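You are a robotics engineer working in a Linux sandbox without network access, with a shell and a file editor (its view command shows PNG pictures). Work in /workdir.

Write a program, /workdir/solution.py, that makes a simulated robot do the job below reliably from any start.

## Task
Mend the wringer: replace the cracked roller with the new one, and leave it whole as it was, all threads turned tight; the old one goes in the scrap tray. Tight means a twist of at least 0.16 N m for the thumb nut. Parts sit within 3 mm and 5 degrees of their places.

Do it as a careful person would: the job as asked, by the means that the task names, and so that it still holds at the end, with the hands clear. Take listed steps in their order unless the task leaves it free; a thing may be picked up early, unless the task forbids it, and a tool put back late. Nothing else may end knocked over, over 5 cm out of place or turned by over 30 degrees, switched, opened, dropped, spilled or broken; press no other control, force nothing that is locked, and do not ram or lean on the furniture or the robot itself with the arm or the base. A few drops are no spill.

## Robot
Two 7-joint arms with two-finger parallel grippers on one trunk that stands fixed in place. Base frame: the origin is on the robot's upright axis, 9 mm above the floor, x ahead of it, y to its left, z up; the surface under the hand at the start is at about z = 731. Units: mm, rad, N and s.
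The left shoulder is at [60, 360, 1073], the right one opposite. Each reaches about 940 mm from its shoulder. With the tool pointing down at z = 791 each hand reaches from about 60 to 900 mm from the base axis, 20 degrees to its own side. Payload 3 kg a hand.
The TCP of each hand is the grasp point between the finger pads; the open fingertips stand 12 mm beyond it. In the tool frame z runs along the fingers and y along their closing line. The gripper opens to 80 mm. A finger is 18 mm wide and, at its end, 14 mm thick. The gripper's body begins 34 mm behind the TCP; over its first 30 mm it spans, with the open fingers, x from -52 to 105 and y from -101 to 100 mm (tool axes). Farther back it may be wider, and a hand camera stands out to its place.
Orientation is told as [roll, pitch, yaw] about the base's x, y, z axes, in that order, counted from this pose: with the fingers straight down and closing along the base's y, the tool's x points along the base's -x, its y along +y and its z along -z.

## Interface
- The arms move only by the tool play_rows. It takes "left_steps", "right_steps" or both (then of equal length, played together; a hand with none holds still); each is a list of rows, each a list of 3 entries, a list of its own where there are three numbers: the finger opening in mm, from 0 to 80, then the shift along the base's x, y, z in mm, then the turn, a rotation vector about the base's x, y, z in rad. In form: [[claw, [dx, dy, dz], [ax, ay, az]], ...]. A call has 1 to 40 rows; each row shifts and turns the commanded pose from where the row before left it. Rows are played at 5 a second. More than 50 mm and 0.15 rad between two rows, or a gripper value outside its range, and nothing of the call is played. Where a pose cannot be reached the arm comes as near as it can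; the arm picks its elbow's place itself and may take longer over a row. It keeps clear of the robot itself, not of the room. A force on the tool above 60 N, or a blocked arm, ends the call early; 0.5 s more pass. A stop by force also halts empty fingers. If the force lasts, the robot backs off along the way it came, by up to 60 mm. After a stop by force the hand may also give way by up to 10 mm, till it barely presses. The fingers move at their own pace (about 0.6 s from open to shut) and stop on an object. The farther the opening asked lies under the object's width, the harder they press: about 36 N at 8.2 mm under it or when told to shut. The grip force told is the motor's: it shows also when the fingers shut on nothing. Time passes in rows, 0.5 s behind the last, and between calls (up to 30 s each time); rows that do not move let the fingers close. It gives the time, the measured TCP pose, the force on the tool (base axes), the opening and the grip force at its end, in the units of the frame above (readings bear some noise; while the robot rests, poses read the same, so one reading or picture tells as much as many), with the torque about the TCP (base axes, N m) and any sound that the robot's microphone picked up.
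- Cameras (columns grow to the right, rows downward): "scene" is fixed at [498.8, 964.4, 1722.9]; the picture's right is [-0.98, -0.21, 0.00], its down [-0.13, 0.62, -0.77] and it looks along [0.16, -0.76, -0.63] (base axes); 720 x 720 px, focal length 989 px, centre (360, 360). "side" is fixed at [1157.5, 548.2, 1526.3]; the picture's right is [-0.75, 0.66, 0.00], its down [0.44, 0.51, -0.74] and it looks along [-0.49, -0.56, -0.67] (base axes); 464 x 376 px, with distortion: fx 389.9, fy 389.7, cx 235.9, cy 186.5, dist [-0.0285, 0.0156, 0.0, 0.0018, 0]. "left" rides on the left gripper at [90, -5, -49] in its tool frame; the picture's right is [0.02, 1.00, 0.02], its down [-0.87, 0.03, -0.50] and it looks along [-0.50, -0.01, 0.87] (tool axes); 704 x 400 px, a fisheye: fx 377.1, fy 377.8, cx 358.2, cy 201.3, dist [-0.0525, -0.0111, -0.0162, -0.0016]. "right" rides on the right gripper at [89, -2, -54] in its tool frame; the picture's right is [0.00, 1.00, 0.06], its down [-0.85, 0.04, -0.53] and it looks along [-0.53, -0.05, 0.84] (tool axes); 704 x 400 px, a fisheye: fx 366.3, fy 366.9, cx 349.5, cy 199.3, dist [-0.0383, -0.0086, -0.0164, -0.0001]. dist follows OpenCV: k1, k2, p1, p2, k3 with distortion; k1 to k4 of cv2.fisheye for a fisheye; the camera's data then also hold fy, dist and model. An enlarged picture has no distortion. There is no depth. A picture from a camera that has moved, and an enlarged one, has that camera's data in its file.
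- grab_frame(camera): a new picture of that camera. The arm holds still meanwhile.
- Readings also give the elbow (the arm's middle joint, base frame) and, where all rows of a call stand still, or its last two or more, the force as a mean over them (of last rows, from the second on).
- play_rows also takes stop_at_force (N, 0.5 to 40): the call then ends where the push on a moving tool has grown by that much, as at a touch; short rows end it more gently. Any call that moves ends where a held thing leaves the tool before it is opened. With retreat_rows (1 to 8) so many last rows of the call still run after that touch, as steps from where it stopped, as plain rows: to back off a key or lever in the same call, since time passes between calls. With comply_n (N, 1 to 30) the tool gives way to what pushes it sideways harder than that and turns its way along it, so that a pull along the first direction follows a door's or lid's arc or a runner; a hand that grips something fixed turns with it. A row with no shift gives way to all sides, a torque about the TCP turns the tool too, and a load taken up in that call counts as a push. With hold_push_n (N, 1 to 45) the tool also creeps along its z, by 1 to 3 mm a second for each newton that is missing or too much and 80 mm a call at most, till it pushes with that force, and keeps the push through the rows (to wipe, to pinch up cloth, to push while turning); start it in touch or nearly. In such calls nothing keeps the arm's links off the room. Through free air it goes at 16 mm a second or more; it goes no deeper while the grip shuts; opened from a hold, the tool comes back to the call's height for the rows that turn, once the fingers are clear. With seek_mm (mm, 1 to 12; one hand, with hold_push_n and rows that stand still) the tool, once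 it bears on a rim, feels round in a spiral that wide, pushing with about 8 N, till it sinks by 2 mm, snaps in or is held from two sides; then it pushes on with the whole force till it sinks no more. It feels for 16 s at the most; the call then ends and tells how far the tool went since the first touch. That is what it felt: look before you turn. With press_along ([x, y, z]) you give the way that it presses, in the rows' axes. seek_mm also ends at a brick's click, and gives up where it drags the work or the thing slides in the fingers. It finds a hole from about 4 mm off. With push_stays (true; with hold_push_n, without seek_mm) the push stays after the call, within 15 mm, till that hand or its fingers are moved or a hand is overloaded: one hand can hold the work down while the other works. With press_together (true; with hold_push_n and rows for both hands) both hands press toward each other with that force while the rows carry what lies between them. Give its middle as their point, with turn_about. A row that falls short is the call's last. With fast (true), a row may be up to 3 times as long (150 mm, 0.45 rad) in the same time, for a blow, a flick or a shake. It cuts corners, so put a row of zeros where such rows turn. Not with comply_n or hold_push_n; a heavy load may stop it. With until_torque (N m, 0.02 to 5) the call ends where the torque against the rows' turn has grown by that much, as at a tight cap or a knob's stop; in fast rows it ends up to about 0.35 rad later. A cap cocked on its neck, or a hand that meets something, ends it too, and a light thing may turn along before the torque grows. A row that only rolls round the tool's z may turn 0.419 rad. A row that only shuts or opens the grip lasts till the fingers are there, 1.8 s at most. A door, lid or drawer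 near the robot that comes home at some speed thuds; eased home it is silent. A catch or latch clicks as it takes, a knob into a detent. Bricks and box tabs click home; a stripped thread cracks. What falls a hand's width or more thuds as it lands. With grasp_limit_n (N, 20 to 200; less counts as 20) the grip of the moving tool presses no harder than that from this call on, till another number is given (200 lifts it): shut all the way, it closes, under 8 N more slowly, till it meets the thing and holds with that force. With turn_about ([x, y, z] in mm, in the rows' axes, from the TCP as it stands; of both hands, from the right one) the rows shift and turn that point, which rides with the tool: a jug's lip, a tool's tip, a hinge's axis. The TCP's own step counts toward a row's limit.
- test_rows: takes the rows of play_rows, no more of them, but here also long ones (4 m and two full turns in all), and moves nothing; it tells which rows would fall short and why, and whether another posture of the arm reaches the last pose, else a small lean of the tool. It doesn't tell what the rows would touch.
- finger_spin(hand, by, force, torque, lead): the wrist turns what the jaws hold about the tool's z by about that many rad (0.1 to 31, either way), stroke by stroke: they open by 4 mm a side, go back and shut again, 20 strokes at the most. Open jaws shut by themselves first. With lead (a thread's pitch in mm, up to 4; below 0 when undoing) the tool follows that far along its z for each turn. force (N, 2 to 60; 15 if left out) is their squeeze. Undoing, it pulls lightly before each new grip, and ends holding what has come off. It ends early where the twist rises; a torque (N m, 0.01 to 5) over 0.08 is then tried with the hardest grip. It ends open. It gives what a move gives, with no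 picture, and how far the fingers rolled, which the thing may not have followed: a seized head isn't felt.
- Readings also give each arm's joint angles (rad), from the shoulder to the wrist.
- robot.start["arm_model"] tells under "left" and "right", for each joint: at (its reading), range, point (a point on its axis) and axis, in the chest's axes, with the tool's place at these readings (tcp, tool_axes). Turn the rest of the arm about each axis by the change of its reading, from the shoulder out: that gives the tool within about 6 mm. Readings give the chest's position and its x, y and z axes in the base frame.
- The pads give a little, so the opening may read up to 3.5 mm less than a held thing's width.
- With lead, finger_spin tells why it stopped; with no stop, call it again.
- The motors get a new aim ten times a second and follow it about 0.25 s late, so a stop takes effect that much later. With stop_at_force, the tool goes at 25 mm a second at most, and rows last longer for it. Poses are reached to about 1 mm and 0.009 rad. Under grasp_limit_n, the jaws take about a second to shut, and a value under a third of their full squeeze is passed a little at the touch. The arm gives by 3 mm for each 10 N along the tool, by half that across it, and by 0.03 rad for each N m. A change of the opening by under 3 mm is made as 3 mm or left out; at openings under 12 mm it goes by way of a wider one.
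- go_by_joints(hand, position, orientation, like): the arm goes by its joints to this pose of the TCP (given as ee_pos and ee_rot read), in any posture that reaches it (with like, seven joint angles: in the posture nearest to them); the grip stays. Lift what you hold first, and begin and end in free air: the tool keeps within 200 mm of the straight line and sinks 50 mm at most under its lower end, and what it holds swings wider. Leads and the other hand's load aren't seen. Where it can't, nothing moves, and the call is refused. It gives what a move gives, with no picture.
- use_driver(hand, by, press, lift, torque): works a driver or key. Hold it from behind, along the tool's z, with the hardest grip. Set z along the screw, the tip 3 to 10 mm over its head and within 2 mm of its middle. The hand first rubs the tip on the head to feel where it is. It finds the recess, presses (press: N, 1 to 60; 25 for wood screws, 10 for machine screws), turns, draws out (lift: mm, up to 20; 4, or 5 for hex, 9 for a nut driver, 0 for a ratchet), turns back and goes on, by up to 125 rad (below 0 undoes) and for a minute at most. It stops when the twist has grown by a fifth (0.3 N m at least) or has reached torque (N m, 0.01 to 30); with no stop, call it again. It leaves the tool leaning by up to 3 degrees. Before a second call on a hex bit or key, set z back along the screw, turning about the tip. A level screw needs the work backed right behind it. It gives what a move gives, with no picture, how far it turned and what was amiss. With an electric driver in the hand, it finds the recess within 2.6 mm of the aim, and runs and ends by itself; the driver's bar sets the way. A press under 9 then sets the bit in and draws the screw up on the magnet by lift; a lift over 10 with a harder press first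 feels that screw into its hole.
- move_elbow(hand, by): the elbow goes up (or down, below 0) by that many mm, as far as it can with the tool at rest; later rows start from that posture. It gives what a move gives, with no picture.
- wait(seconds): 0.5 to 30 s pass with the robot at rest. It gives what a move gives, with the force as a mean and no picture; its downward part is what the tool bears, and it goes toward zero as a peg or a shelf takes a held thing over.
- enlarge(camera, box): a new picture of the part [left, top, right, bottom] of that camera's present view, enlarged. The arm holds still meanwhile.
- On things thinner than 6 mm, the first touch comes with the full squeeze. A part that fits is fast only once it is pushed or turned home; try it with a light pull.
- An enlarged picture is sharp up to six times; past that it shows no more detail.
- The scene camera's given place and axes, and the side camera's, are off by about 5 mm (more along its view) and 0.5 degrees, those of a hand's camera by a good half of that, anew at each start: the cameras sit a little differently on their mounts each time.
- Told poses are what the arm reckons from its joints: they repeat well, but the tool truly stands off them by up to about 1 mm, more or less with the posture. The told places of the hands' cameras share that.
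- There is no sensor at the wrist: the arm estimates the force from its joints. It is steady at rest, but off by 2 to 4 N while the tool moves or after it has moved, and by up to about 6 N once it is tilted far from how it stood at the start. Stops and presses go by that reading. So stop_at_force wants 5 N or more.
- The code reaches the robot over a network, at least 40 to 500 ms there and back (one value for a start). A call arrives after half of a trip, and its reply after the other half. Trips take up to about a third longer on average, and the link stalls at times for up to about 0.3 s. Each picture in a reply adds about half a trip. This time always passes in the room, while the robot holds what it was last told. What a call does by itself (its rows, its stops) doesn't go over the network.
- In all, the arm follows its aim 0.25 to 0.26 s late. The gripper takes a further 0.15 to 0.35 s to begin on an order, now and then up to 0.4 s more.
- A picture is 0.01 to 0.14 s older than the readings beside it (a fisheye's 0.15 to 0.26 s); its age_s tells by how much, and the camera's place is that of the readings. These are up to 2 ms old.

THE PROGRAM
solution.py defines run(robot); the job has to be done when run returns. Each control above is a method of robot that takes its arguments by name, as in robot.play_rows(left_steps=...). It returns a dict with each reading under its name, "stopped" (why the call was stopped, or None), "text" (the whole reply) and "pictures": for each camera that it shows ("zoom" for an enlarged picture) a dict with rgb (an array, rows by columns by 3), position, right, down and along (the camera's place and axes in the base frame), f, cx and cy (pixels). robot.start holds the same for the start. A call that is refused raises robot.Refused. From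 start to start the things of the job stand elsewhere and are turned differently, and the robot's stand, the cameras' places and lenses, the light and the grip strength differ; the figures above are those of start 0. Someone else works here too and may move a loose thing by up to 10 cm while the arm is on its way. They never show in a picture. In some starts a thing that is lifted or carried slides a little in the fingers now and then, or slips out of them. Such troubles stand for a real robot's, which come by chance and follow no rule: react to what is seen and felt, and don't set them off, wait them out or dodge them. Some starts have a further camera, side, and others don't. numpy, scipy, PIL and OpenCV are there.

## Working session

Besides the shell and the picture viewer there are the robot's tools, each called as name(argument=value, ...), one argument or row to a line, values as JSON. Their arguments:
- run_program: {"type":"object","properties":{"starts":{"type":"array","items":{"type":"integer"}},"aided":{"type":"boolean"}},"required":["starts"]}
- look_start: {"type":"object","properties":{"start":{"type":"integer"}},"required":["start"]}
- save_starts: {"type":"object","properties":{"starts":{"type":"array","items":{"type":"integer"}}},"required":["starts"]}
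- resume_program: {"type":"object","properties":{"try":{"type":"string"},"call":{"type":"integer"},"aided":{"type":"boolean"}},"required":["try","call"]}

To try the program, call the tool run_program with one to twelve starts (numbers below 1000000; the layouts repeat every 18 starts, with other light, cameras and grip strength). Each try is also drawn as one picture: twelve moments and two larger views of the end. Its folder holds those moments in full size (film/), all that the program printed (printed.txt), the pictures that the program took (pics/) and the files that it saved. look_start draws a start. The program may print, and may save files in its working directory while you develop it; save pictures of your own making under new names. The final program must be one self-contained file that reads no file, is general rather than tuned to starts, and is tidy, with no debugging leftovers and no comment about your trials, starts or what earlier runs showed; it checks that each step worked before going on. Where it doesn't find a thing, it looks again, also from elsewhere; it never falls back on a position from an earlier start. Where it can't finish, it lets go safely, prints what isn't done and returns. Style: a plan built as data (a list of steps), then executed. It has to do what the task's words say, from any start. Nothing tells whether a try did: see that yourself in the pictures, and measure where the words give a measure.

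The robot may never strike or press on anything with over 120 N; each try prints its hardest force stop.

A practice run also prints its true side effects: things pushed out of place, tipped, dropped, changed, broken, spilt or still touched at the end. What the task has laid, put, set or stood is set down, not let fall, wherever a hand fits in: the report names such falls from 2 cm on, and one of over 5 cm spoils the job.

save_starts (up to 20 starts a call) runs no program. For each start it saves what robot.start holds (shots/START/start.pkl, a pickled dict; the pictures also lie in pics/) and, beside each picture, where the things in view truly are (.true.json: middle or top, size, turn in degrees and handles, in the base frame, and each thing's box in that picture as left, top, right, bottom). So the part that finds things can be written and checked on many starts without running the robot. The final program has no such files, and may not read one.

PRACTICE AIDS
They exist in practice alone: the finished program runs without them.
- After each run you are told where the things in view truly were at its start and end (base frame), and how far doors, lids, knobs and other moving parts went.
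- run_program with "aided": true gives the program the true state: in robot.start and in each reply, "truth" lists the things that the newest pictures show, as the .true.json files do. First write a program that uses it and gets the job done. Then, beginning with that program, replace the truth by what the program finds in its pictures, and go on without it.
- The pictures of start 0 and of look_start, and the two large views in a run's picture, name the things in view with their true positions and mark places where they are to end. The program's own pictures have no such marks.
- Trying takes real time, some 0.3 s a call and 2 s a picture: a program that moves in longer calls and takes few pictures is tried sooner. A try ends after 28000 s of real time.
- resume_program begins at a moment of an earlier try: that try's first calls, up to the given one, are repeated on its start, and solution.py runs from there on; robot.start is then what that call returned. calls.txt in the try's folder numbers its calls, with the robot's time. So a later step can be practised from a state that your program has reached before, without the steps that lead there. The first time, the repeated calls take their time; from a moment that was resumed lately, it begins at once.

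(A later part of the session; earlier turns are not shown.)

```bash
cd /workdir && cat src/b_vision.py
```

```text
# ---------------------------------------------------------------- pictures

COARSE = 2.5
CELL = 5.0
FLOOR_PLAN = np.moveaxis(np.mgrid[0:1250:CELL, -1100:1100:CELL, 0:1][..., 0], 0, 2)


def camera_pose(picture):
    axes = np.column_stack([picture["right"], picture["down"], picture["along"]])
    pose = shift(*picture["position"])
    pose[:3, :3] = Rotation.from_matrix(axes).as_matrix()
    return pose


def to_pixels(lens, points):
    """Pixels of points that are given in the camera's axes."""
    side = np.maximum(norm(points[..., :2]), 1e-9)
    if lens.get("model") == "fisheye":
        angle = np.arctan2(side, points[..., 2])
        bent = angle * np.polyval([*lens["dist"][::-1], 1.0], np.minimum(angle, 1.2) ** 2)
    else:
        bent = side / np.maximum(points[..., 2], 0.02 * side)
        if "dist" in lens:
            bent = bent * np.polyval([lens["dist"][1], lens["dist"][0], 1.0], np.minimum(bent, 1.0) ** 2)
    focal = [lens["f"], lens.get("fy", lens["f"])]
    return points[..., :2] * (bent / side)[..., None] * focal + [lens["cx"], lens["cy"]]


def sample(image, pixels):
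    """Values of an image at a table of pixels."""
    return cv2.remap(image, pixels.astype(np.float32), None, cv2.INTER_LINEAR, borderMode=cv2.BORDER_REPLICATE)


def ramp(values, zero, one):
    return np.clip((values - zero) / (one - zero), 0, 1).astype(np.float32)


def within(corners, pixels, margin=0.0):
    """Which pixels lie in the convex hull of the corners, grown by the margin."""
    hull = cv2.convexHull(corners.astype(np.float32))[:, 0].astype(float)
    sides = np.roll(hull, -1, 0) - hull
    outward = sides[:, ::-1] * [1, -1] / np.maximum(norm(sides), 1e-9)[:, None]
    return (pixels @ outward.T - (hull * outward).sum(1)).max(-1) < margin


class View:
    """A picture with its camera. Its tones are log brightness, redness and yellowness, against the bench's."""

    def __init__(self, picture, correction=np.eye(4), screens=(), cast=None):
        self.lens = picture
        self.told = camera_pose(picture)
        self.pose = self.told @ correction
        self.screens = list(screens)
        smooth = cv2.GaussianBlur(np.asarray(picture["rgb"], np.float32), (0, 0), 1.0)
        red, green, blue = np.moveaxis(np.log(smooth + 10), 2, 0)
        tones = np.dstack([(red + green) / 2, 2 * (red - green), 1.5 * (green - blue)])
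        usual = np.median(tones[::4, ::4], axis=(0, 1))
        self.cast = usual[1:] if cast is None else cast
        self.tones = tones - np.float32([usual[0], *self.cast])
        self.size = np.array(tones.shape[1::-1])

    def pixels(self, points):
        return to_pixels(self.lens, apply(inv(self.pose), points))

    def shows(self, pixels, margin=4):
        """Which pixels are in the picture and not behind a screen such as a finger."""
        seen = ((pixels > margin) & (pixels < self.size - 1 - margin)).all(-1)
        for screen in self.screens:
            seen &= ~within(self.pixels(screen), pixels)
        return seen

    def from_above(self, measure, z):
        """A measure of the tones at each cell of the floor plan, on the level z; NaN where it is not seen."""
        pixels = self.pixels(FLOOR_PLAN + z * UP)
        return np.where(self.shows(pixels), sample(measure(self.tones), pixels), np.nan)


def footprint_match(plan, length, width, yaw):
    """At each cell: how well an oblong there is filled, and its surroundings are not."""
    cells = np.arange(-(length // CELL // 2) - 6, length // CELL // 2 + 7) * CELL
    local = apply(turn(z=-yaw), np.stack(np.meshgrid(cells, cells, [0], indexing="ij"), -1)[:, :, 0])
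    outside = (np.abs(local[..., :2]) - [length / 2, width / 2]).max(-1)
    core, rim = outside < 0, (outside > 4) & (outside < 20)
    return cv2.filter2D(plan, -1, core / core.sum() - 0.7 * rim / rim.sum(), borderType=cv2.BORDER_CONSTANT)


def likely_places(views, layers, count=1):
    """Scores and level poses of the best places for a stack of oblongs (tint, level, length, width)."""
    plans = []
    for tint, z, *_ in layers:
        maps = np.array([view.from_above(tint, z) for view in views])
        plans.append((np.nansum(maps, 0) / np.maximum(np.isfinite(maps).sum(0), 1)).astype(np.float32))
    yaws = np.arange(0, np.pi, 20 / layers[0][2])
    scores = np.array([np.mean([footprint_match(plan, *layer[2:], yaw) for plan, layer in zip(plans, layers)], 0)
                       for yaw in yaws])
    best, places = scores.max(0), []
    for _ in range(count):
        cell = np.unravel_index(best.argmax(), best.shape)
        places.append((best[cell], shift(*FLOOR_PLAN[cell]) @ turn(z=yaws[scores[:, cell[0], cell[1]].argmax()])))
        best[norm(FLOOR_PLAN - FLOOR_PLAN[cell]) < 20 + layers[0][2] / 4] = -1
    return places


class Shape:
    """Convex solids, the flat marks on them (loop and the way it faces) and a test of their colour."""

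    def __init__(self, solids, marks, tint, tolerance=0.3):
        self.solids, self.marks, self.tint, self.tolerance = solids, marks, tint, tolerance
        self.low, self.high = np.vstack(solids).min(0), np.vstack(solids).max(0)

    def scaled(self, by):
        return Shape([s * by for s in self.solids], [(m * by, way) for m, way in self.marks], self.tint, self.tolerance)

    def likeness(self, view):
        return 0.2 + 0.8 * self.tint(view.tones)

    def bulk(self, pose, margin=0.0):
        return apply(pose, cloud(self.low - margin, self.high + margin))

    def outline(self, view, pose, count):
        """Points on the visible edges, and beside each a point 1 mm farther out, in the shape's axes."""
        eye = inv(pose) @ view.pose
        hulls = [view.pixels(apply(pose, solid)) for solid in self.solids]
        marks = [m for m, way in self.marks if (place(eye) - m[0]) @ way > 0.15 * norm(place(eye) - m[0])]
        points, outward, weights = [np.zeros((0, 3))], [np.zeros((0, 2))], [np.zeros(0)]
        for number, corners in enumerate([*self.solids, *marks]):
            flat = view.pixels(apply(pose, corners)).astype(np.float32)
            loop = corners[cv2.convexHull(flat, returnPoints=False)[:, 0]]
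            loop = np.vstack([loop, loop[:1]])
            along = np.r_[0, np.cumsum(norm(np.diff(loop, axis=0)))]
            stations = np.linspace(0, along[-1], int(np.clip(2 * along[-1], 60, 900)))
            dense = np.column_stack([np.interp(stations, along, loop[:, k]) for k in range(3)])
            pixels = view.pixels(apply(pose, dense))
            sides = np.diff(pixels, axis=0)
            keep = view.shows(pixels[:-1]) & (norm(sides) > 1e-6)
            if number < len(hulls):
                for other in hulls[:number] + hulls[number + 1:]:
                    keep &= ~within(other, pixels[:-1], 1.0)
            points.append(dense[:-1][keep])
            outward.append(sides[keep][:, ::-1] * [1, -1] / norm(sides[keep])[:, None])
            weights.append(norm(sides[keep]))
        points, outward, weights = np.vstack(points), np.vstack(outward), np.cumsum(np.concatenate(weights))
        if len(points) < 12:
            return None
        chosen = np.searchsorted(weights, (np.arange(count) + 0.5) / count * weights[-1])
        return points[chosen], points[chosen] + outward[chosen] @ eye[:3, :2].T


def freedoms(shifts=(), turns=()):
    """The steps that a fit may take: shifts along some directions, turns about others."""
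    return np.array([[*d, 0, 0, 0] for d in shifts] + [[0, 0, 0, *d] for d in turns], float)


def contrast(view, likeness, edge, pose, steps, slack):
    """For each step from the pose: how well the outline parts the shape's colour from another."""
    spins = Rotation.from_rotvec(steps[:, 3:]).as_matrix() @ pose[:3, :3]
    origins = (place(pose) + steps[:, :3])[:, None]
    reach = slack * (edge[1] - edge[0])
    inner = view.pixels((edge[0] - reach) @ spins.transpose(0, 2, 1) + origins)
    outer = view.pixels((edge[0] + reach) @ spins.transpose(0, 2, 1) + origins)
    differs = ramp(norm(sample(view.tones, inner) - sample(view.tones, outer)), 0.04, 0.3)
    alike = sample(likeness, inner) * (1 - 0.5 * sample(likeness, outer))
    return (alike * differs * ((inner > 0) & (inner < view.size)).all(-1)).mean(1)


def lattice(counts):
    return np.array(list(itertools.product(*[range(-n, n + 1) for n in counts])), float)


def sensitivity(view, edge, pose, ways):
    """How far each outline point seems to move outward, in mm, for a unit step along each way."""
    pixels = view.pixels(apply(pose, edge[0]))
    normals = view.pixels(apply(pose, edge[1])) - pixels
    normals /= norm(normals)[:, None] ** 2
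    return np.column_stack([((view.pixels(apply(nudged(pose, 1e-3 * way), edge[0])) - pixels) * normals).sum(1)
                            for way in ways]) * 1e3


def rough_poses(view, shape, pose, ways, count):
    """The best few poses, well apart, on a grid of steps of up to one along each way."""
    edge = shape.outline(view, pose, 80)
    if edge is None:
        return []
    moves = sensitivity(view, edge, pose, ways) / COARSE
    counts = np.clip(np.ceil(1.6 * np.sqrt((moves ** 2).mean(0)) - 0.4), 0, 16).astype(int)
    grid = lattice(counts) / np.maximum(counts, 1)
    merit = contrast(view, shape.likeness(view), edge, pose, grid @ ways, COARSE) - 0.01 * norm(grid)
    poses = []
    while len(poses) < count and merit.max() > 0:
        best = grid[merit.argmax()]
        poses.append(nudged(pose, best @ ways))
        merit[(((grid - best) @ moves.T) ** 2).mean(1) < 1] = 0
    return poses


def narrow_down(view, shape, pose, ways, slacks):
    """Go on to the best pose of ever finer grids."""
    likeness = shape.likeness(view)
    edge = shape.outline(view, pose, 120)
    for slack in slacks if edge else ():
        moves = sensitivity(view, edge, pose, ways) / slack
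        values, axes = np.linalg.eigh(moves.T @ moves / len(moves) / 0.5 ** 2 + 25 * np.eye(len(ways)))
        grid = lattice([4 if len(ways) < 4 else 2] * len(ways)) @ (axes / np.sqrt(values)).T
        merit = contrast(view, likeness, edge, pose, grid @ ways, slack) - 0.01 * norm(grid)
        pose = nudged(pose, grid[merit.argmax()] @ ways)
    return pose


def match_edges(view, shape, pose, slack):
    """Outline points, how many mm outside each the nearest sharp edge lies, and where there is one."""
    edge = shape.outline(view, pose, 160)
    if edge is None:
        return None
    pixels = view.pixels(apply(pose, edge[0]))
    normals = view.pixels(apply(pose, edge[1])) - pixels
    per_mm = norm(normals)[:, None]
    normals /= per_mm
    reach = np.maximum(slack * per_mm, 2.5)
    offsets = np.arange(-np.ceil(reach.max()) - 14, np.ceil(reach.max()) + 15)
    across = pixels[:, None] + offsets[:, None] * normals[:, None]
    profile = np.mean([sample(view.tones, across + aside * normals[:, None, ::-1] * [1, -1])
                       for aside in (-4, -2, 0, 2, 4)], 0)
    slope = norm(profile[:, 2:] - profile[:, :-2])
    before, middle, after = slope[:, :-2], slope[:, 1:-1], slope[:, 2:]
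    offsets = offsets[2:-2]
    grain = np.quantile(slope, 0.3, axis=1)[:, None]
    peaks = (middle >= before) & (middle > after) & (middle > 0.02 + 2.5 * grain) & (np.abs(offsets) <= reach)
    merit = peaks * np.sqrt(np.minimum(middle, 0.5)) * (1 - 0.5 * np.abs(offsets) / reach)
    best = np.arange(len(pixels)), merit.argmax(1)
    bend = np.maximum(2 * middle[best] - before[best] - after[best], 1e-6)
    found = offsets[best[1]] + np.clip((after[best] - before[best]) / (2 * bend), -0.5, 0.5)
    return edge, found / per_mm[:, 0], peaks[best]


def refine(view, shape, pose, ways, slacks):
    """Draw the outline onto the edges. Gives the pose and the share of edges that bear out its least sure way."""
    probes = np.where(norm(ways[:, :3]) > 0, 0.05, 0.0005)
    for slack in slacks:
        matches = match_edges(view, shape, pose, slack)
        if matches is None:
            return pose, 0.0
        edge, misses, found = matches
        slopes = sensitivity(view, edge, pose, ways)
        step = np.zeros(len(ways))
        for _ in range(5):
            weighted = slopes.T * found / (1 + ((misses - slopes @ step) / (0.3 * slack)) ** 2)
            step = np.linalg.solve(weighted @ slopes + np.diag((0.01 / probes) ** 2), weighted @ misses)
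        pose = nudged(pose, step @ ways)
    agree = found & (np.abs(misses - slopes @ step) < 0.8 * slack)
    return pose, (agree @ slopes ** 2 / (slopes ** 2 + 1e-12).sum(0)).min()


def fit(view, shape, pose, ways, spans):
    """The pose of the shape within the spans of the given one, and how sure that is, from 0 to 1."""
    fine = max(shape.tolerance, 1.6 * norm(place(pose) - place(view.pose)) / view.lens["f"])
    spanned = ways * np.array(spans, float)[:, None]
    results = [(pose, 0.0)]
    for start in rough_poses(view, shape, pose, spanned, 4):
        near = narrow_down(view, shape, start, spanned, np.geomspace(COARSE, fine, 5)[1:])
        near, share = refine(view, shape, near, ways, fine * np.array([2.5, 2.0, 1.6]))
        edge = shape.outline(view, near, 120)
        if edge:
            parted, = contrast(view, shape.likeness(view), edge, near, np.zeros((1, 6)), 2 * fine)
            results.append((near, float(share * np.sqrt(parted))))
    return max(results, key=lambda result: result[1])
```

```bash
cd /workdir && cat src/c_parts.py src/d_arm.py
```

```text
# ---------------------------------------------------------------- the wringer's design
# Sizes at scale 1. The wringer's axes: x along the rollers, y toward the robot, z up from the bench.

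STUD_X, STUD_TOP = 152.0, 200.0
BLOCK_X = 120.0
ROLLER_Z, BLOCK_Z, BAR_Z, NUT_Z = 115.5, 161.5, 177.0, 193.5
NUT_TOP = 4.5
THREAD_PITCH, THREAD_TURNS = 1.25, 6.5
BASE_LENGTH, BASE_WIDTH, BASE_HEIGHT = 364.0, 108.0, 9.0
TRAY_LENGTH, TRAY_WIDTH, TRAY_HEIGHT, TRAY_WALL = 310.0, 100.0, 30.0, 4.0
ROUGH_SCALE, ROUGH_BENCH = 0.96, 738.0


def is_brass(tones):
    return np.maximum(ramp(tones[..., 2], 0.2, 0.7), 0.5 * ramp(tones[..., 0], 0.3, 0.6))


def is_dark_wood(tones):
    return ramp(tones[..., 1], 0.3, 0.65)


def is_light_wood(tones):
    return ramp(tones[..., 1] + tones[..., 2], 0.15, 0.45)


def is_white(tones):
    return ramp(tones[..., 0], 0.0, 0.3) * ramp(norm(tones[..., 1:]), 0.5, 0.25)


def is_red(tones):
    return ramp(tones[..., 1], 0.45, 0.8) * ramp(tones[..., 1] - tones[..., 2], 0.2, 0.5)


def is_green(tones):
    return ramp(tones[..., 1], -0.15, -0.35) * ramp(tones[..., 0], 0.0, -0.3)


def is_bench(tones):
    tones = cv2.medianBlur(tones, 5)
    return ramp(norm(tones[..., 1:]), 0.2, 0.1) * ramp(np.abs(tones[..., 0] + 0.1), 0.5, 0.4)


def nut_shape():
    """Its origin is the middle of the knurled head; a boss hangs below."""
    marks = [(ring(14.05, 4.5), UP), (ring(4.2, 4.5), UP), (ring(14.05, -4.5), -UP), (ring(4.2, -8.5), -UP)]
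    return Shape([drum(14.9, -4.5, 4.5, 0.8), drum(8, -8.5, -4.5, 0.3)], marks, is_brass)


def block_shape():
    """Its origin is the middle of the head; two cheeks and the web between them hang below."""
    cheeks = [box([9 * s, 14 * s], [-13.8, 13.8], [-36, -8]) for s in (-1, 1)]
    faces = [(box([14 * s], [-13.6, 13.6], [-35.8, -8.3]), s * X) for s in (-1, 1)]
    grooves = [(box([-9, 9], [14 * s], [-36, -8]), s * Y) for s in (-1, 1)]
    solids = [slab(28, 28, -8, 8, 1.6, 0.8), *cheeks, box([-8, 8], [-5.7, 5.7], [-40, -8])]
    return Shape(solids, faces + grooves, is_light_wood)


def bar_shape():
    holes = [(ring(5.0, 7.5 * s) + x * X, s * UP) for x in (-STUD_X, STUD_X) for s in (-1, 1)]
    return Shape([slab(340, 32, -7.5, 7.5, 8, 0.5)], holes, is_dark_wood)


def roller_shape(tint):
    drums = drum(20, -100, 100, 1.0), drum(9, -110.5, 110.5, 0.6), drum(6, -133, 133, 0.6)
    return Shape([apply(turn(y=np.pi / 2), d) for d in drums], [], tint)


def tray_shape():
    return Shape([slab(TRAY_LENGTH, TRAY_WIDTH, 0, TRAY_HEIGHT, 8, 1.0)], [], is_red, tolerance=2.4)


def spot_wringer(views):
    """How well a green base under a wooden bar shows in the views, and its rough pose."""
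    sizes = ROUGH_SCALE * np.array([[BASE_HEIGHT, BASE_LENGTH, BASE_WIDTH], [BAR_Z, 340, 40]]) + ROUGH_BENCH * X
    (score, pose), = likely_places(views, [(is_green, *sizes[0]), (is_dark_wood, *sizes[1])])
    faces_away = pose[:3, 1] @ place(pose) > 0
    return score, raised(pose, ROUGH_BENCH) @ turn(z=np.pi * faces_away)


# ---------------------------------------------------------------- the arms
# A hand's axes: the fingers point along -z and close along y; the camera sits on the side of -x.

FINGERTIP = 12.3
REACH = 695.0
WRIST_RANGE = 2.6


def clashes(hand, opening, points, margin):
    """How many of the points the hand would meet in this pose."""
    local = apply(inv(hand), points)
    jaw = opening / 2 + 14
    blocks = [([-40, -101, 34], [52, 101, 120]), ([-107, -45, 34], [-40, 45, 120]),
              ([-92, -92, 120], [92, 92, 300]), ([-9, -jaw, -8], [9, jaw, 34])]
    return sum(((local > np.subtract(low, margin)) & (local < np.add(high, margin))).all(1).sum()
               for low, high in blocks)


class Arm:
    def __init__(self, robot, name):
        self.robot, self.name = robot, name
        self.side = 1 if name == "left" else -1
        self.shoulder = np.add(robot.start["chest position"], [60, 360 * self.side, 0])
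        self.home = shift(*self.shoulder) @ shift(340, 110 * self.side, 10)
        self.note(robot.start)
        self.aim = self.pose
        self.opening = 80.0
        self.load_width = None
        self.steady = True
        self.lens = robot.start["pictures"][name]
        self.mount = inv(self.pose) @ camera_pose(self.lens)
        self.correction = np.eye(4)
        self.cast = None

    def note(self, reply):
        self.pose = from_angles([*reply[f"{self.name}_ee_pos"], *reply[f"{self.name}_ee_rot"]])
        self.width = reply[f"{self.name}_grip_width"]
        self.twist = reply[f"{self.name}_torque"][2]

    def stretch(self, pose):
        """How far the wrist is from the shoulder in this pose."""
        wrist = apply(pose, 207 * UP) - self.shoulder
        along = wrist @ pose[:3, 2]
        return np.hypot(norm(wrist - along * pose[:3, 2]) - 88, along)

    def bearing(self, point):
        return np.arctan2(point[1] - self.shoulder[1], point[0] - self.shoulder[0])

    def middle_yaw(self, point):
        """The hand's yaw at this point when the last joint is in the middle of its range."""
        return self.bearing(point) - self.side * np.pi / 4

    def wound(self, pose):
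        return abs(wrap(heading(pose) - self.middle_yaw(place(pose))))

    def strain(self, pose):
        """0 for an easy pose, about 1 at the end of the arm's range, and more beyond it."""
        return max(0, self.stretch(pose) - REACH) / 15 + max(0, self.wound(pose) - WRIST_RANGE) / 0.2

    def effort(self, pose):
        return self.strain(pose) + self.stretch(pose) / 2000 + self.wound(pose) / 10

    def drawn_in(self, pose):
        """The pose, moved toward the shoulder as far as it is out of reach."""
        back = max(0, self.stretch(pose) - REACH - 5)
        return shift(*apply(turn(z=self.bearing(place(pose))), -back * X)) @ pose

    def angles(self, pose):
        roll, pitch, yaw = Rotation.from_matrix(pose[:3, :3]).as_euler("xyz")
        middle = self.middle_yaw(place(pose))
        return np.r_[place(pose), roll, pitch, middle + wrap(yaw - middle)]

    def path(self, targets, pace):
        poses, last = [], self.angles(self.aim)
        for end in map(self.angles, targets):
            count = int(max(norm(end[:3] - last[:3]) / pace, np.abs(end[3:] - last[3:]).sum() / 0.145)) + 1
            poses += [from_angles(values) for values in np.linspace(last, end, count + 1)[1:]]
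            last = end
        return poses

    def play(self, poses, **options):
        """Play one row for each pose. Tells whether all of them were played."""
        for first in range(0, len(poses), 40):
            rows = []
            for pose in poses[first:first + 40]:
                step, self.aim = gap(self.aim, pose), pose
                rows.append([float(self.opening), step[:3].tolist(), step[3:].tolist()])
            reply = self.robot.play_rows(**{f"{self.name}_steps": rows}, **options)
            self.note(reply)
            self.steady = False
            if reply["stopped"]:
                self.aim = self.pose
                self.pause()
            self.check_load()
            if reply["stopped"]:
                return False
        return True

    def check_load(self):
        if self.load_width and self.width < self.load_width - 5:
            self.load_width = None
            raise Lost("it slipped out of the fingers")

    def pause(self):
        if not self.steady:
            self.note(self.robot.wait(seconds=0.5))
            self.steady = True

    def move(self, *targets, pace=45.0):
        """Go through free air, and see to it that the hand arrives."""
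        for _ in range(3):
            if not self.play(self.path(targets, pace)):
                raise Trouble(f"the {self.name} hand was stopped on its way")
            if self.in_step():
                return
            targets = targets[-1:]
        if norm(place(self.pose) - place(targets[-1])) > 4:
            raise Trouble(f"the {self.name} hand cannot reach {place(targets[-1]).round()}")

    def in_step(self):
        """Whether the free hand stands where it was sent. If not, go on from where it stands."""
        miss = gap(self.aim, self.pose)
        if norm(miss[:3]) < 1.6 and norm(miss[3:]) < 0.016:
            return True
        self.pause()
        self.aim = self.pose
        return False

    def travel(self, target, level):
        """Go up to the level, across, and down to the target."""
        above = [self.drawn_in(at_height(pose, max(level, pose[2, 3]))) for pose in (self.aim, target)]
        self.move(*above, target)

    def feel(self, *targets, force=8.0, pace=5.0):
        """Move till something is touched. Tells whether something was."""
        return not self.play(self.path(targets, pace), stop_at_force=force)

    def lower(self, target, start, force=7.0):
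        """Come down from start mm over the target till it bears, making up for the arm's sideways lag."""
        self.move(raised(target, start + 2), pace=12)
        lag = gap(self.pose, self.aim) * [1, 1, 0, 1, 1, 1]
        target = nudged(target, lag)
        stops = [raised(target, z) for z in (start, min(start, 4), 2, 0.5, -1, -3, -5, -8)]
        return self.feel(*stops, force=force, pace=4)

    def jaws(self, opening, **options):
        self.opening = opening
        self.load_width = None
        self.play([self.aim] * 2, **options)
        self.steady = True

    def fingers(self):
        inner = self.width / 2
        return [apply(self.pose, np.vstack([box([-10, 10], [s * (inner - 0.5), s * (inner + 15)], [-13.3, 8]),
                                            box([-12, 12], [s * (inner + 8), s * (inner + 30)], [30, 45])]))
                for s in (-1, 1)]

    def glance(self):
        """The hand camera's whole picture."""
        self.pause()
        return View(self.robot.grab_frame(camera=self.name)["pictures"][self.name], self.correction, self.fingers())

    def look(self, points):
        """A square of the hand camera's picture around the points, enlarged."""
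        self.pause()
        size = np.array(self.lens["rgb"].shape[1::-1])
        pixels = np.clip(to_pixels(self.lens, apply(inv(self.pose @ self.mount @ self.correction), points)), 0, size)
        side = int(np.clip(np.ptp(pixels, axis=0).max(), 100, size.min()))
        left, top = np.clip((pixels.min(0) + pixels.max(0) - side) / 2, 0, size - side).astype(int).tolist()
        reply = self.robot.enlarge(camera=self.name, box=[left, top, left + side, top + side])
        return View(reply["pictures"]["zoom"], self.correction, self.fingers(), self.cast)
```

```bash
cd /workdir && cat src/e_things.py src/z_dev.py
```

```text
# ---------------------------------------------------------------- the things

LEVEL = freedoms([X, Y], [UP])


class Part:
    """A thing with a shape, its present pose and, if it belongs in the wringer, its seat and the hand that serves it."""

    round = False       # about its z
    end = 0.0           # how far from the middle its end is, if that is beyond the view of the hand that holds it
    entry = 0.0         # how far over its seat it first meets the wringer
    play = 1.3          # the step by which a fit that was blocked is tried again

    def __init__(self, name, shape, scale, seat=None):
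        self.name, self.shape, self.scale = name, shape.scaled(scale), scale
        self.seat = self.pose = seat
        self.seated = seat is not None
        self.width = self.shape.high[1] - self.shape.low[1]
        self.foot = -self.shape.low[2]
        self.arm = self.grasp = None

    def symmetries(self):
        """Turns that leave the part as it is, each with a cost."""
        return [(0.0, np.eye(4)), (0.0, turn(z=np.pi))]


class Nut(Part):
    round = True
    entry = 15.0

    def symmetries(self):
        return [(0.0, turn(z=yaw)) for yaw in np.arange(16) * np.pi / 8]

    def grasps(self):
        """Poses of the hand on the part, each with a cost; leaning the hand gains reach."""
        return [(2 * lean, shift(z=NUT_TOP * self.scale + 2.5 + 5 * lean) @ turn(y=-lean)) for lean in (0, 0.35)]


class Block(Part):
    entry = 28.0

    def grasps(self):
        return [(lean, shift(z=8 * self.scale + up) @ turn(y=-lean)) for lean, up in ((0, 1), (0.15, 3.5), (0.35, 2))]


class Bar(Part):
    end = 170.0
    entry = 31.0
    play = 2.2

    def grasps(self):
        return [(lean + along / 150, shift(-along, 0, 7.5 * self.scale + 0.5) @ turn(y=-lean))
                for lean in (0, 0.08, 0.15) for along in (0, 20, 40)]


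class Roller(Part):
    end = 100.0
    entry = 43.0
    play = 2.0

    def symmetries(self):
        return [(abs(roll), turn(z=yaw) @ turn(x=roll)) for yaw in (0, np.pi) for roll in np.linspace(-0.65, 0.65, 11)]

    def grasps(self):
        return [(0.0, shift(z=3) @ turn(y=0.08))]


class Wringer:
    def __init__(self, pose, scale):
        self.pose, self.scale = pose, scale
        self.bench = pose[2, 3]
        self.top = self.bench + STUD_TOP * scale
        self.studs = self.points([ring(4, STUD_TOP, 8) + s * STUD_X * X for s in (-1, 1)])
        self.bulk = self.points([cloud([-182, -54, 9], [182, 54, 9]), cloud([-165, -42, 10], [165, 42, 70]),
                                 cloud([-170, -20, 70], [170, 20, 200]), cloud([-260, -65, 15], [-165, 65, 140])])

    def points(self, groups):
        return apply(self.pose, np.vstack(groups) * self.scale)

    def at(self, x, z):
        return self.pose @ shift(x * self.scale, 0, z * self.scale)

    def parts(self):
        k = self.scale
        parts = [Bar("bar", bar_shape(), k, self.at(0, BAR_Z)), Part("tray", tray_shape(), k),
                 Roller("old roller", roller_shape(is_light_wood), k, self.at(0, ROLLER_Z)),
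                 Roller("new roller", roller_shape(is_white), k, self.at(0, ROLLER_Z))]
        for hand, s in zip(HANDS, (1, -1)):
            parts += [Nut(f"{hand} nut", nut_shape(), k, self.at(s * STUD_X, NUT_Z)),
                      Block(f"{hand} block", block_shape(), k, self.at(s * BLOCK_X, BLOCK_Z))]
        return {part.name: part for part in parts}


def gauge(sights, touches, rough):
    """The wringer and the errors of the hand cameras, from sights of its two nuts and a touch on each.

    A sight is (nut, hand, the camera's told pose, the nut's place in the camera's axes at the rough scale);
    a touch is (nut, the height of its top). Nuts and hands are counted left, right.
    """
    def unpack(values):
        nuts = values[:6].reshape(2, 3)
        return nuts, norm(nuts[0] - nuts[1]) / (2 * STUD_X), [nudged(np.eye(4), e) for e in values[6:].reshape(2, 6)]

    def misses(values):
        nuts, scale, errors = unpack(values)
        out = [values[6:] / np.tile([2.5, 2.5, 4, 0.004, 0.004, 0.004], 2)]
        for nut, hand, told, seen in sights:
            expected, ray = apply(inv(told @ errors[hand]), nuts[nut]), seen / norm(seen)
            out += [np.cross(expected, ray) / 0.3, [(expected @ ray - norm(seen) * scale / rough.scale) / 1.0]]
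        return np.concatenate(out + [[(nuts[nut, 2] + NUT_TOP * scale - top) / 0.15] for nut, top in touches])

    start = np.r_[place(rough.at(STUD_X, NUT_Z)), place(rough.at(-STUD_X, NUT_Z)), np.zeros(12)]
    best = least_squares(misses, start, x_scale="jac")
    nuts, scale, errors = unpack(best.x)
    if np.abs(best.fun).max() > 8 or not 0.8 < scale < 1.15:
        raise Trouble("the measures of the nuts do not agree")
    along = nuts[0] - nuts[1]
    return Wringer(shift(*nuts.mean(0)) @ shift(z=-NUT_Z * scale) @ turn(z=np.arctan2(along[1], along[0])), scale), errors




# ================= development only
import pickle as _pk, time as _tm, sys as _sys, traceback as _tb
np.set_printoptions(precision=2, suppress=True, linewidth=200)
_log = open("dev.txt", "w"); _n = [0]; _S = {}
def _L(*a):
    _print(*a, file=_log, flush=True)
_print = print
def print(*a):
    _L("PRINT", *a)
    if not str(a[0]).isupper(): _print(" ".join(map(str, a))[:90])
_fit = fit
def fit(view, shape, pose, ways, spans):
    t = _tm.process_time(); p, q = _fit(view, shape, pose, ways, spans); _n[0] += 1
    name = next((k for k, v in _S["job"].parts.items() if v.shape is shape), "?"); who = _sys._getframe(1).f_code.co_name
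    g = gap(np.eye(4), inv(pose) @ p); tr = ""
    key = {"nut": "thumb nut", "block": "bearing block", "bar": "pressure bar", "old roller": "cracked roller", "new roller": "new roller"}.get(name.replace("left ", "").replace("right ", ""))
    c = apply(p, (shape.low + shape.high) / 2); T = [t_ for t_ in _S.get("truth") or [] if t_["name"] == key]
    if T:
        b = min(T, key=lambda t_: norm(np.array(t_["centre"]) - c)); tr = f"err {c - b['centre']} tilt {b.get('tilt')} yaw {b.get('yaw')}/{np.degrees(heading(p)):.0f}"
    _L(f"FIT {_n[0]} {who} {name} q={q:.2f} d={g[:3]} {np.degrees(g[3:])} at {place(p)} {tr} {_tm.process_time() - t:.1f}s")
    lens = dict(view.lens); lens["rgb"] = cv2.imencode(".jpg", lens["rgb"], [cv2.IMWRITE_JPEG_QUALITY, 96])[1]
    _pk.dump(dict(lens=lens, corr=inv(view.told) @ view.pose, screens=view.screens, cast=view.cast, name=name, who=who, scale=_S["job"].wringer.scale, pose=pose, ways=ways, spans=spans, p=p, q=q, truth=T, hand=_S["job"].arm.pose), open(f"fit{_n[0]:03d}.pkl", "wb"))
    return p, q
class _R:
    def __init__(s, r): s.r = r; s.start = r.start; s.Refused = r.Refused; s.n = 0
    def __getattr__(s, name):
        def call(**k):
            r = getattr(s.r, name)(**k); s.n += 1
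            if name in ("enlarge", "grab_frame"): _S["truth"] = r.get("truth")
            if "time" in r: _S["t"] = r["time"]
            if name == "play_rows":
                h = "left" if "left_steps" in k else "right"
                extra = [l for l in r["text"].split("\n") if not l.startswith(("left_", "right_", "chest", "time", "right joints", "left joints"))]
                _L(f" c{s.n} t{r['time']} {h[0]} {len(k[h + '_steps'])} {_sys._getframe(2).f_code.co_name}", r[h + "_ee_pos"], r[h + "_ee_rot"], "F", r[h + "_contact_force"], "Tz", r[h + "_torque"][2], "w", r[h + "_grip_width"], r[h + "_finger_force"], *[e[:110] for e in extra])
            return r
        return call
_Job_init = Job.__init__
def _init(self, robot): _S["job"] = self; _Job_init(self, robot)
Job.__init__ = _init
_carry = carry_out
def carry_out(job, step):
    _L("STEP", title(step), "call", job.robot.n, "t", _S.get("t")); ok = _carry(job, step)
    if step[0] is Job.find_wringer and ok:
        _L("W", place(job.wringer.pose), np.degrees(heading(job.wringer.pose)), "k %.4f" % job.wringer.scale, *[gap(np.eye(4), a.correction) * [1, 1, 1, 57, 57, 57] for a in job.arms])
        for p in job.parts.values():
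            if p.arm: _L("  ", p.name, p.arm.name, p.arm.angles(p.seat @ p.grasp), "%.0f" % p.arm.stretch(p.seat @ p.grasp))
    if step[0] is Job.survey_bench and ok: cv2.imwrite("vacant.png", job.vacant.astype(np.uint8) * 255)
    return ok and title(step) != _STOP
_run = run
def run(robot):
    try: _run(_R(robot))
    except Exception: _L(_tb.format_exc()); _print(_tb.format_exc()[-600:])
    _L("END", _S.get("t"))
```

```bash
cd /workdir && sed -n 1,330p src/f_job.py
```

```text
# ---------------------------------------------------------------- the job

SURE = 0.35


class Job:
    def __init__(self, robot):
        self.robot = robot
        self.arms = [Arm(robot, name) for name in HANDS]
        self.wringer = self.vacant = None
        self.parts = {}
        self.load = self.held = self.held_at_first = None

    # ------------------------------------------------------------ getting about

    def safe_level(self):
        hang = self.load.foot - self.held[2, 3] if self.load else 0
        return self.wringer.top + 22 + max(hang, 20)

    def use(self, arm):
        """Make this the working arm; the other one gets out of its way."""
        for other in self.arms:
            if other is not arm:
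                self.send_home(other)
        self.arm = arm
        return arm

    def send_home(self, arm):
        if norm(place(arm.aim) - place(arm.home)) > 20:
            arm.travel(arm.home, self.safe_level() + 40)

    def go(self, target):
        self.arm.travel(target, self.safe_level())

    def overlook(self, point, distance):
        """Bring a hand's camera to look at the point from high up."""
        arm = self.use(min(self.arms, key=lambda a: norm(point - a.shoulder) - 100 * (a is self.arm)))
        facing = turn(z=arm.bearing(point))
        arm.opening = 80
        self.go(arm.drawn_in(shift(*(point - apply(facing @ arm.mount, distance * UP))) @ facing))
        return arm

    def obstacles(self, but):
        others = [part.shape.bulk(part.pose) for part in self.parts.values()
                  if part is not but and part.pose is not None and not part.seated]
        return np.vstack([self.wringer.bulk, *others])

    # ------------------------------------------------------------ finding things

    def find_wringer(self, _, attempt):
        if attempt:
            for arm in self.arms:
                arm.move(arm.home @ shift(z=120) @ turn(z=0.4 * (attempt - 2) * arm.side) @ turn(y=-0.2))
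            views = [arm.glance() for arm in self.arms]
            views.append(View(self.robot.grab_frame(camera="scene")["pictures"]["scene"]))
        else:
            views = [View(picture) for picture in self.robot.start["pictures"].values()]
        score, pose = spot_wringer(views)
        if score < 0.3:
            raise Trouble("the wringer is not to be seen")
        self.adopt(Wringer(pose, ROUGH_SCALE))
        cast = self.arm.look(apply(pose, cloud([-350, 0, 0], [350, 200, 0], 50))).cast
        sights, touches = [], []
        for number, hand in enumerate(HANDS):
            nut = self.parts[f"{hand} nut"]
            nut.arm.cast = cast
            sights += [(number, self.arms.index(nut.arm), *sight) for sight in self.sight_nut(nut)]
            touches.append((number, self.touch_nut(nut)))
        wringer, errors = gauge(sights, touches, self.wringer)
        for arm, error in zip(self.arms, errors):
            arm.correction, arm.cast = error, cast
        self.adopt(wringer)

    def adopt(self, wringer):
        self.wringer, self.parts = wringer, wringer.parts()
        self.parts["new roller"].pose, self.parts["new roller"].seated = None, False
        for part in self.parts.values():
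            if part.seated:
                self.assign(part, part.seat)

    def assign(self, part, elsewhere):
        """Choose the hand and the grasp for the part's seat. That hand should also reach the other pose."""
        options = []
        for arm, (turn_cost, turned), (cost, grasp) in itertools.product(self.arms, part.symmetries(), part.grasps()):
            hand = part.seat @ turned @ grasp
            cost += (turn_cost + arm.effort(raised(hand, 30)) + clashes(hand, 0, self.wringer.studs, 0.5)
                     + (elsewhere is not part.seat and arm.stretch(shift(*place(elsewhere))) > REACH + 5))
            options.append((cost, arm, part.seat @ turned, grasp))
        _, part.arm, part.seat, part.grasp = min(options, key=lambda option: option[0])

    def sight_nut(self, nut):
        """Look at the nut from four sides. Gives each camera's told pose and the nut's place in its axes."""
        arm = self.use(nut.arm)
        arm.opening = 70
        low, high = self.sweep(nut)
        middle = (low + high) / 2
        sights = []
        for yaw, stand, span in ((middle, [45, 0, 95], 32), (low, [5, 0, 50], 12), (high, [5, 0, 50], 12),
                                 (middle, [5, 0, 36], 10)):
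            facing = turn(z=yaw) @ shift(*-place(nut.grasp)) @ nut.grasp
            self.go(arm.drawn_in(shift(*place(nut.pose)) @ facing @ shift(*stand)))
            view = arm.look(nut.shape.bulk(nut.pose, 0.7 * span))
            pose, sure = fit(view, nut.shape, nut.pose, freedoms([X, Y, UP]), [span, span, min(span, 20)])
            if sure < SURE:
                raise Trouble(f"the {nut.name} is not to be seen")
            nut.pose = pose
            sights.append((view.told, place(inv(view.pose) @ pose)))
        nut.pose = shift(*np.mean([apply(*sight) for sight in sights[1:]], 0))
        return sights

    def touch_nut(self, nut):
        """The height of the nut's top, felt with the fingertips astride the stud."""
        arm = nut.arm
        facing = turn(z=np.mean(self.sweep(nut))) @ shift(*-place(nut.grasp)) @ nut.grasp
        tip = np.array([-9 * np.sign(nut.grasp[2, 0]), 0, -FINGERTIP])
        touching = shift(*place(nut.pose)) @ shift(z=NUT_TOP) @ facing @ shift(*-tip)
        arm.jaws(15)
        arm.move(raised(touching, 14))
        if not arm.feel(raised(touching, -14), force=6, pace=1.5):
            raise Trouble(f"the {nut.name} is not to be felt")
        top = apply(arm.pose, tip)[2]
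        arm.move(raised(touching, 30))
        return top

    def survey_bench(self, _, attempt):
        """Map the bare bench, and find the tray and the new roller."""
        maps = []
        for x, name in ((-330, "tray"), (330, "new roller")):
            view = self.overlook(apply(self.wringer.pose, [x, 60, 0]), 420 + 30 * attempt).glance()
            maps.append(np.nan_to_num(view.from_above(is_bench, self.wringer.bench)))
            if not self.spot(self.parts[name], view):
                self.find(self.parts[name])
        self.vacant = np.max(maps, 0) > 0.5
        self.assign(self.parts["old roller"], self.parts["tray"].pose)
        self.assign(self.parts["new roller"], self.parts["new roller"].pose)

    def find(self, part):
        """Look for the part where it was last, then all over the bench."""
        points = [] if part.pose is None else [place(at_height(part.pose, self.wringer.bench))]
        points += list(apply(self.wringer.pose, [[0, 110, 0], [-330, 40, 0], [330, 40, 0], [-250, -150, 0],
                                                 [250, -150, 0], [-560, 40, 0], [560, 40, 0]]))
        for point in points:
            if self.spot(part, self.overlook(point, 370).glance()):
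                return
        raise Trouble(f"the {part.name} is not to be found")

    def spot(self, part, view):
        """Enlarge the places in the view that look like the part, and fit it there."""
        length, width, height = part.shape.solids[0].max(0) - part.shape.solids[0].min(0)
        for score, pose in likely_places([view], [(part.shape.tint, self.wringer.bench + height / 2, length, width)], 3):
            pose = at_height(pose, self.wringer.bench + part.foot)
            if score < 0.2 or any(other is not part and other.pose is not None and type(other) is type(part)
                                  and norm(place(other.pose) - place(pose)) < 25 for other in self.parts.values()):
                continue
            close = self.arm.look(part.shape.bulk(pose, 18))
            pose, sure = self.fit_lying(close, part, pose, 16)
            if sure > SURE:
                part.pose, part.seated = pose, False
                return True
        return False

    def fit_lying(self, view, part, pose, span):
        """Fit a part that lies on the bench; a roller may lie higher and aslant, as on its cradle."""
        if part.round:
            return fit(view, part.shape, pose, LEVEL[:2], [span, span])
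        pose, sure = fit(view, part.shape, pose, LEVEL, [span, span, min(0.8, span / part.shape.high[0])])
        if isinstance(part, Roller):
            pose, sure = fit(view, part.shape, pose, freedoms([X, Y, UP], [UP, pose[:3, 1]]), [8, 8, 10, 0.03, 0.08])
        return pose, sure

    # ------------------------------------------------------------ picking up and setting down

    def close_on(self, part, pose, grasp):
        """Come down on the part from above and grip it."""
        arm, target = self.arm, pose @ grasp
        arm.opening = part.width + 20
        arm.move(raised(target, FINGERTIP + part.shape.high[2] - grasp[2, 3] + 10))
        if arm.feel(target, force=9) and arm.pose[2, 3] > target[2, 3] + 4:
            raise Trouble(f"the fingers met something over the {part.name}")
        arm.jaws(0, grasp_limit_n=200)
        if not -4.5 < arm.width - part.width < 2.5:
            raise Trouble(f"the fingers did not close on the {part.name}")
        self.take(part, pose)

    def take(self, part, pose):
        self.arm.load_width = self.arm.width
        self.load, self.held = part, inv(self.arm.pose) @ pose
        self.held_at_first = self.check_grip()

    def check_grip(self):
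        """See how the load sits in the fingers: they centre it, but it can slide and swing between them."""
        arm, part = self.arm, self.load
        arm.pause()
        arm.check_load()
        pose = arm.pose @ self.held
        view = arm.look(part.shape.bulk(pose, 4))
        x, y, z = pose[:3, :3].T
        if part.end:
            pose, sure = fit(view, part.shape, pose, freedoms([y, z], [y, z]), [1.5, 9, 0.25, 0.01])
        else:
            pose, sure = fit(view, part.shape, pose, freedoms([x, y, z], [y]), [8, 1, 8, 0.3])
        seen = inv(arm.pose) @ pose if sure > SURE else self.held
        self.held = shift(seen[0, 3], 0, seen[2, 3]) @ turn(y=np.arctan2(-seen[2, 0], seen[0, 0]))
        return self.held

    def lift(self, by):
        if self.arm.feel(raised(self.arm.aim, by), force=20):
            raise Trouble(f"the {self.load.name} is caught")

    def let_go(self):
        arm, part = self.arm, self.load
        part.pose, self.load = arm.pose @ self.held, None
        arm.jaws(part.width + 14)
        arm.move(raised(arm.aim, 45), pace=25)

    def best_grasp(self, part, arms, grasps):
        """The cheapest way to grip a loose part: cost, arm, the part's pose as that hand sees it, and grasp."""
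        obstacles = self.obstacles(part)
        options = []
        for arm, (turn_cost, turned), (cost, grasp) in itertools.product(arms, part.symmetries(), grasps):
            hand = part.pose @ turned @ grasp
            cost += turn_cost + arm.effort(hand) + clashes(hand, part.width + 20, obstacles, 3) / 5
            options.append((cost, arm, part.pose @ turned, grasp))
        return min(options, key=lambda option: option[0])

    def fetch(self, part):
        """Pick the loose part up with the hand that serves its seat; the other hand passes it if need be."""
        for _ in range(5):
            cost, arm, pose, grasp = self.best_grasp(part, [part.arm], [(0.0, part.grasp)])
            other = self.best_grasp(part, self.arms, part.grasps())
            passing = other[0] < cost - 1
            if passing:
                _, arm, pose, grasp = other
            self.use(arm).opening = 70
            self.go(raised(pose @ shift(x=min(0, 55 - part.end * part.scale)) @ grasp, 50))
            pose, sure = self.fit_lying(arm.look(part.shape.bulk(pose, 12)), part, pose, 10)
            if sure < SURE:
                self.find(part)
                continue
            part.pose = pose
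            self.close_on(part, pose, grasp)
            self.lift(20)
            if not passing:
                return
            self.put_aside()
        raise Trouble(f"the {part.name} cannot be picked up")

    def free_place(self):
        """The nearest bare place on the bench where the load can stand and the hand has room."""
        arm, part, frame = self.arm, self.load, self.wringer.pose
        local = apply(inv(frame), FLOOR_PLAN)
        known = self.obstacles(part)
        bare = self.vacant & (local[..., 1] > -70)
        bare[tuple(np.clip(np.round((known - FLOOR_PLAN[0, 0])[:, :2] / CELL), 0, np.array(bare.shape) - 1).astype(int).T)] = False
        room = CELL * cv2.distanceTransform(bare.astype(np.uint8), cv2.DIST_L2, 5)
        clutter = ~self.vacant & (np.abs(local[..., 0]) < 800) & (np.abs(local[..., 1]) < 220)
        clutter[::2] = clutter[:, ::2] = False
        obstacles = np.vstack([known, FLOOR_PLAN[clutter] + (self.wringer.bench + 10) * UP])
        allowed = (room > 48) & (np.abs(local[..., 0]) < 560) & (local[..., 1] < 175)
        for name in ("tray", "new roller"):
            if self.parts[name] is not part and not self.parts[name].seated:
                allowed &= norm((FLOOR_PLAN - place(self.parts[name].pose))[..., :2]) > 125
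        allowed[::2] = allowed[:, ::2] = False
        points = FLOOR_PLAN[allowed]
        costs = norm((points - place(part.seat))[:, :2]) - 2 * np.minimum(room[allowed], 70)
        spins = np.array([0, -1, 1, -2, 2]) * np.pi / (16 if part.end else 4)
        spine = np.linspace(-1, 1, 13)[:, None] * X * part.shape.high[0]
        for index in np.argsort((costs[:, None] + 40 * np.abs(spins)).ravel()):
            point, spin = points[index // len(spins)], spins[index % len(spins)]
            yaw = arm.bearing(point) if part.round else heading(arm.pose)
            pose = shift(*point[:2], self.wringer.bench + part.foot) @ turn(z=yaw + spin)
            hand = pose @ inv(self.held)
            cells = (apply(pose, spine) - FLOOR_PLAN[0, 0])[None, :, 1::-1] / CELL
            if (sample(room, cells).min() > 34 and arm.strain(hand) == 0 and part.arm.stretch(at_height(pose, hand[2, 3])) < REACH - 20
                    and not clashes(hand, 50, obstacles, 8 if part.end else 2.5)):
                return pose
        raise Trouble(f"there is no room on the bench for the {part.name}")

    def set_down(self, pose, start=10):
        """Stand the load in this pose. Gives how much higher than that it came to bear."""
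        self.go(raised(pose @ inv(self.held), start + 25))
        if not self.arm.lower(pose @ inv(self.check_grip()), start):
            raise Trouble(f"nothing bears the {self.load.name}")
        return (self.arm.pose @ self.held)[2, 3] - pose[2, 3]

    def put_aside(self):
        self.set_down(self.free_place())
        self.let_go()

    # ------------------------------------------------------------ the nuts

    def sweep(self, nut):
        """The yaws between which the hand turns the nut; a leaning hand reaches only part of the way round."""
        if nut.grasp[2, 0] > 0.01:
            return nut.arm.bearing(place(nut.seat)) + np.array([-1.05, 1.05])
        return nut.arm.middle_yaw(place(nut.seat)) + np.array([-2.095, 2.095])

    def on_nut(self, nut, yaw, turns):
        """The hand's pose on the nut when that is so many turns from tight."""
        rise = np.clip(turns, 0, THREAD_TURNS) * THREAD_PITCH * nut.scale
        return shift(*place(nut.seat)) @ shift(z=rise) @ turn(z=yaw) @ nut.grasp

    def swing(self, nut, start, end, turns):
        """Swing the hand round the nut from one yaw to another. Gives the turns from tight at the end."""
        count = int(abs(end - start) / (0.31 if nut.grasp[2, 0] > 0.01 else 0.42)) + 1
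        after = turns + (end - start) / (2 * np.pi) * (nut.arm.opening == 0)
        poses = [self.on_nut(nut, *values) for values in np.linspace([start, turns], [end, after], count + 1)]
        nut.arm.play([nut.arm.aim] + poses[1:], fast=True)
        return after

    def stroke(self, nut, start, end, turns, first):
        """Swing back with open fingers, grip the nut and turn it."""
        arm = nut.arm
        if not first:
            arm.opening = nut.width + 11
            self.swing(nut, end, start, turns)
            if not arm.in_step():
                arm.move(self.on_nut(nut, start, turns))
        arm.opening = 0
        turns = self.swing(nut, start, end, turns)
        if abs(arm.width - nut.width) > 4:
            raise Trouble(f"the {nut.name} is not between the fingers")
        return turns

    def reach_nut(self, nut, yaw, turns):
        arm = self.use(nut.arm)
        arm.opening = nut.width + 14
        self.go(raised(self.on_nut(nut, yaw, turns), 25))
        if arm.feel(self.on_nut(nut, yaw, turns), force=9):
```

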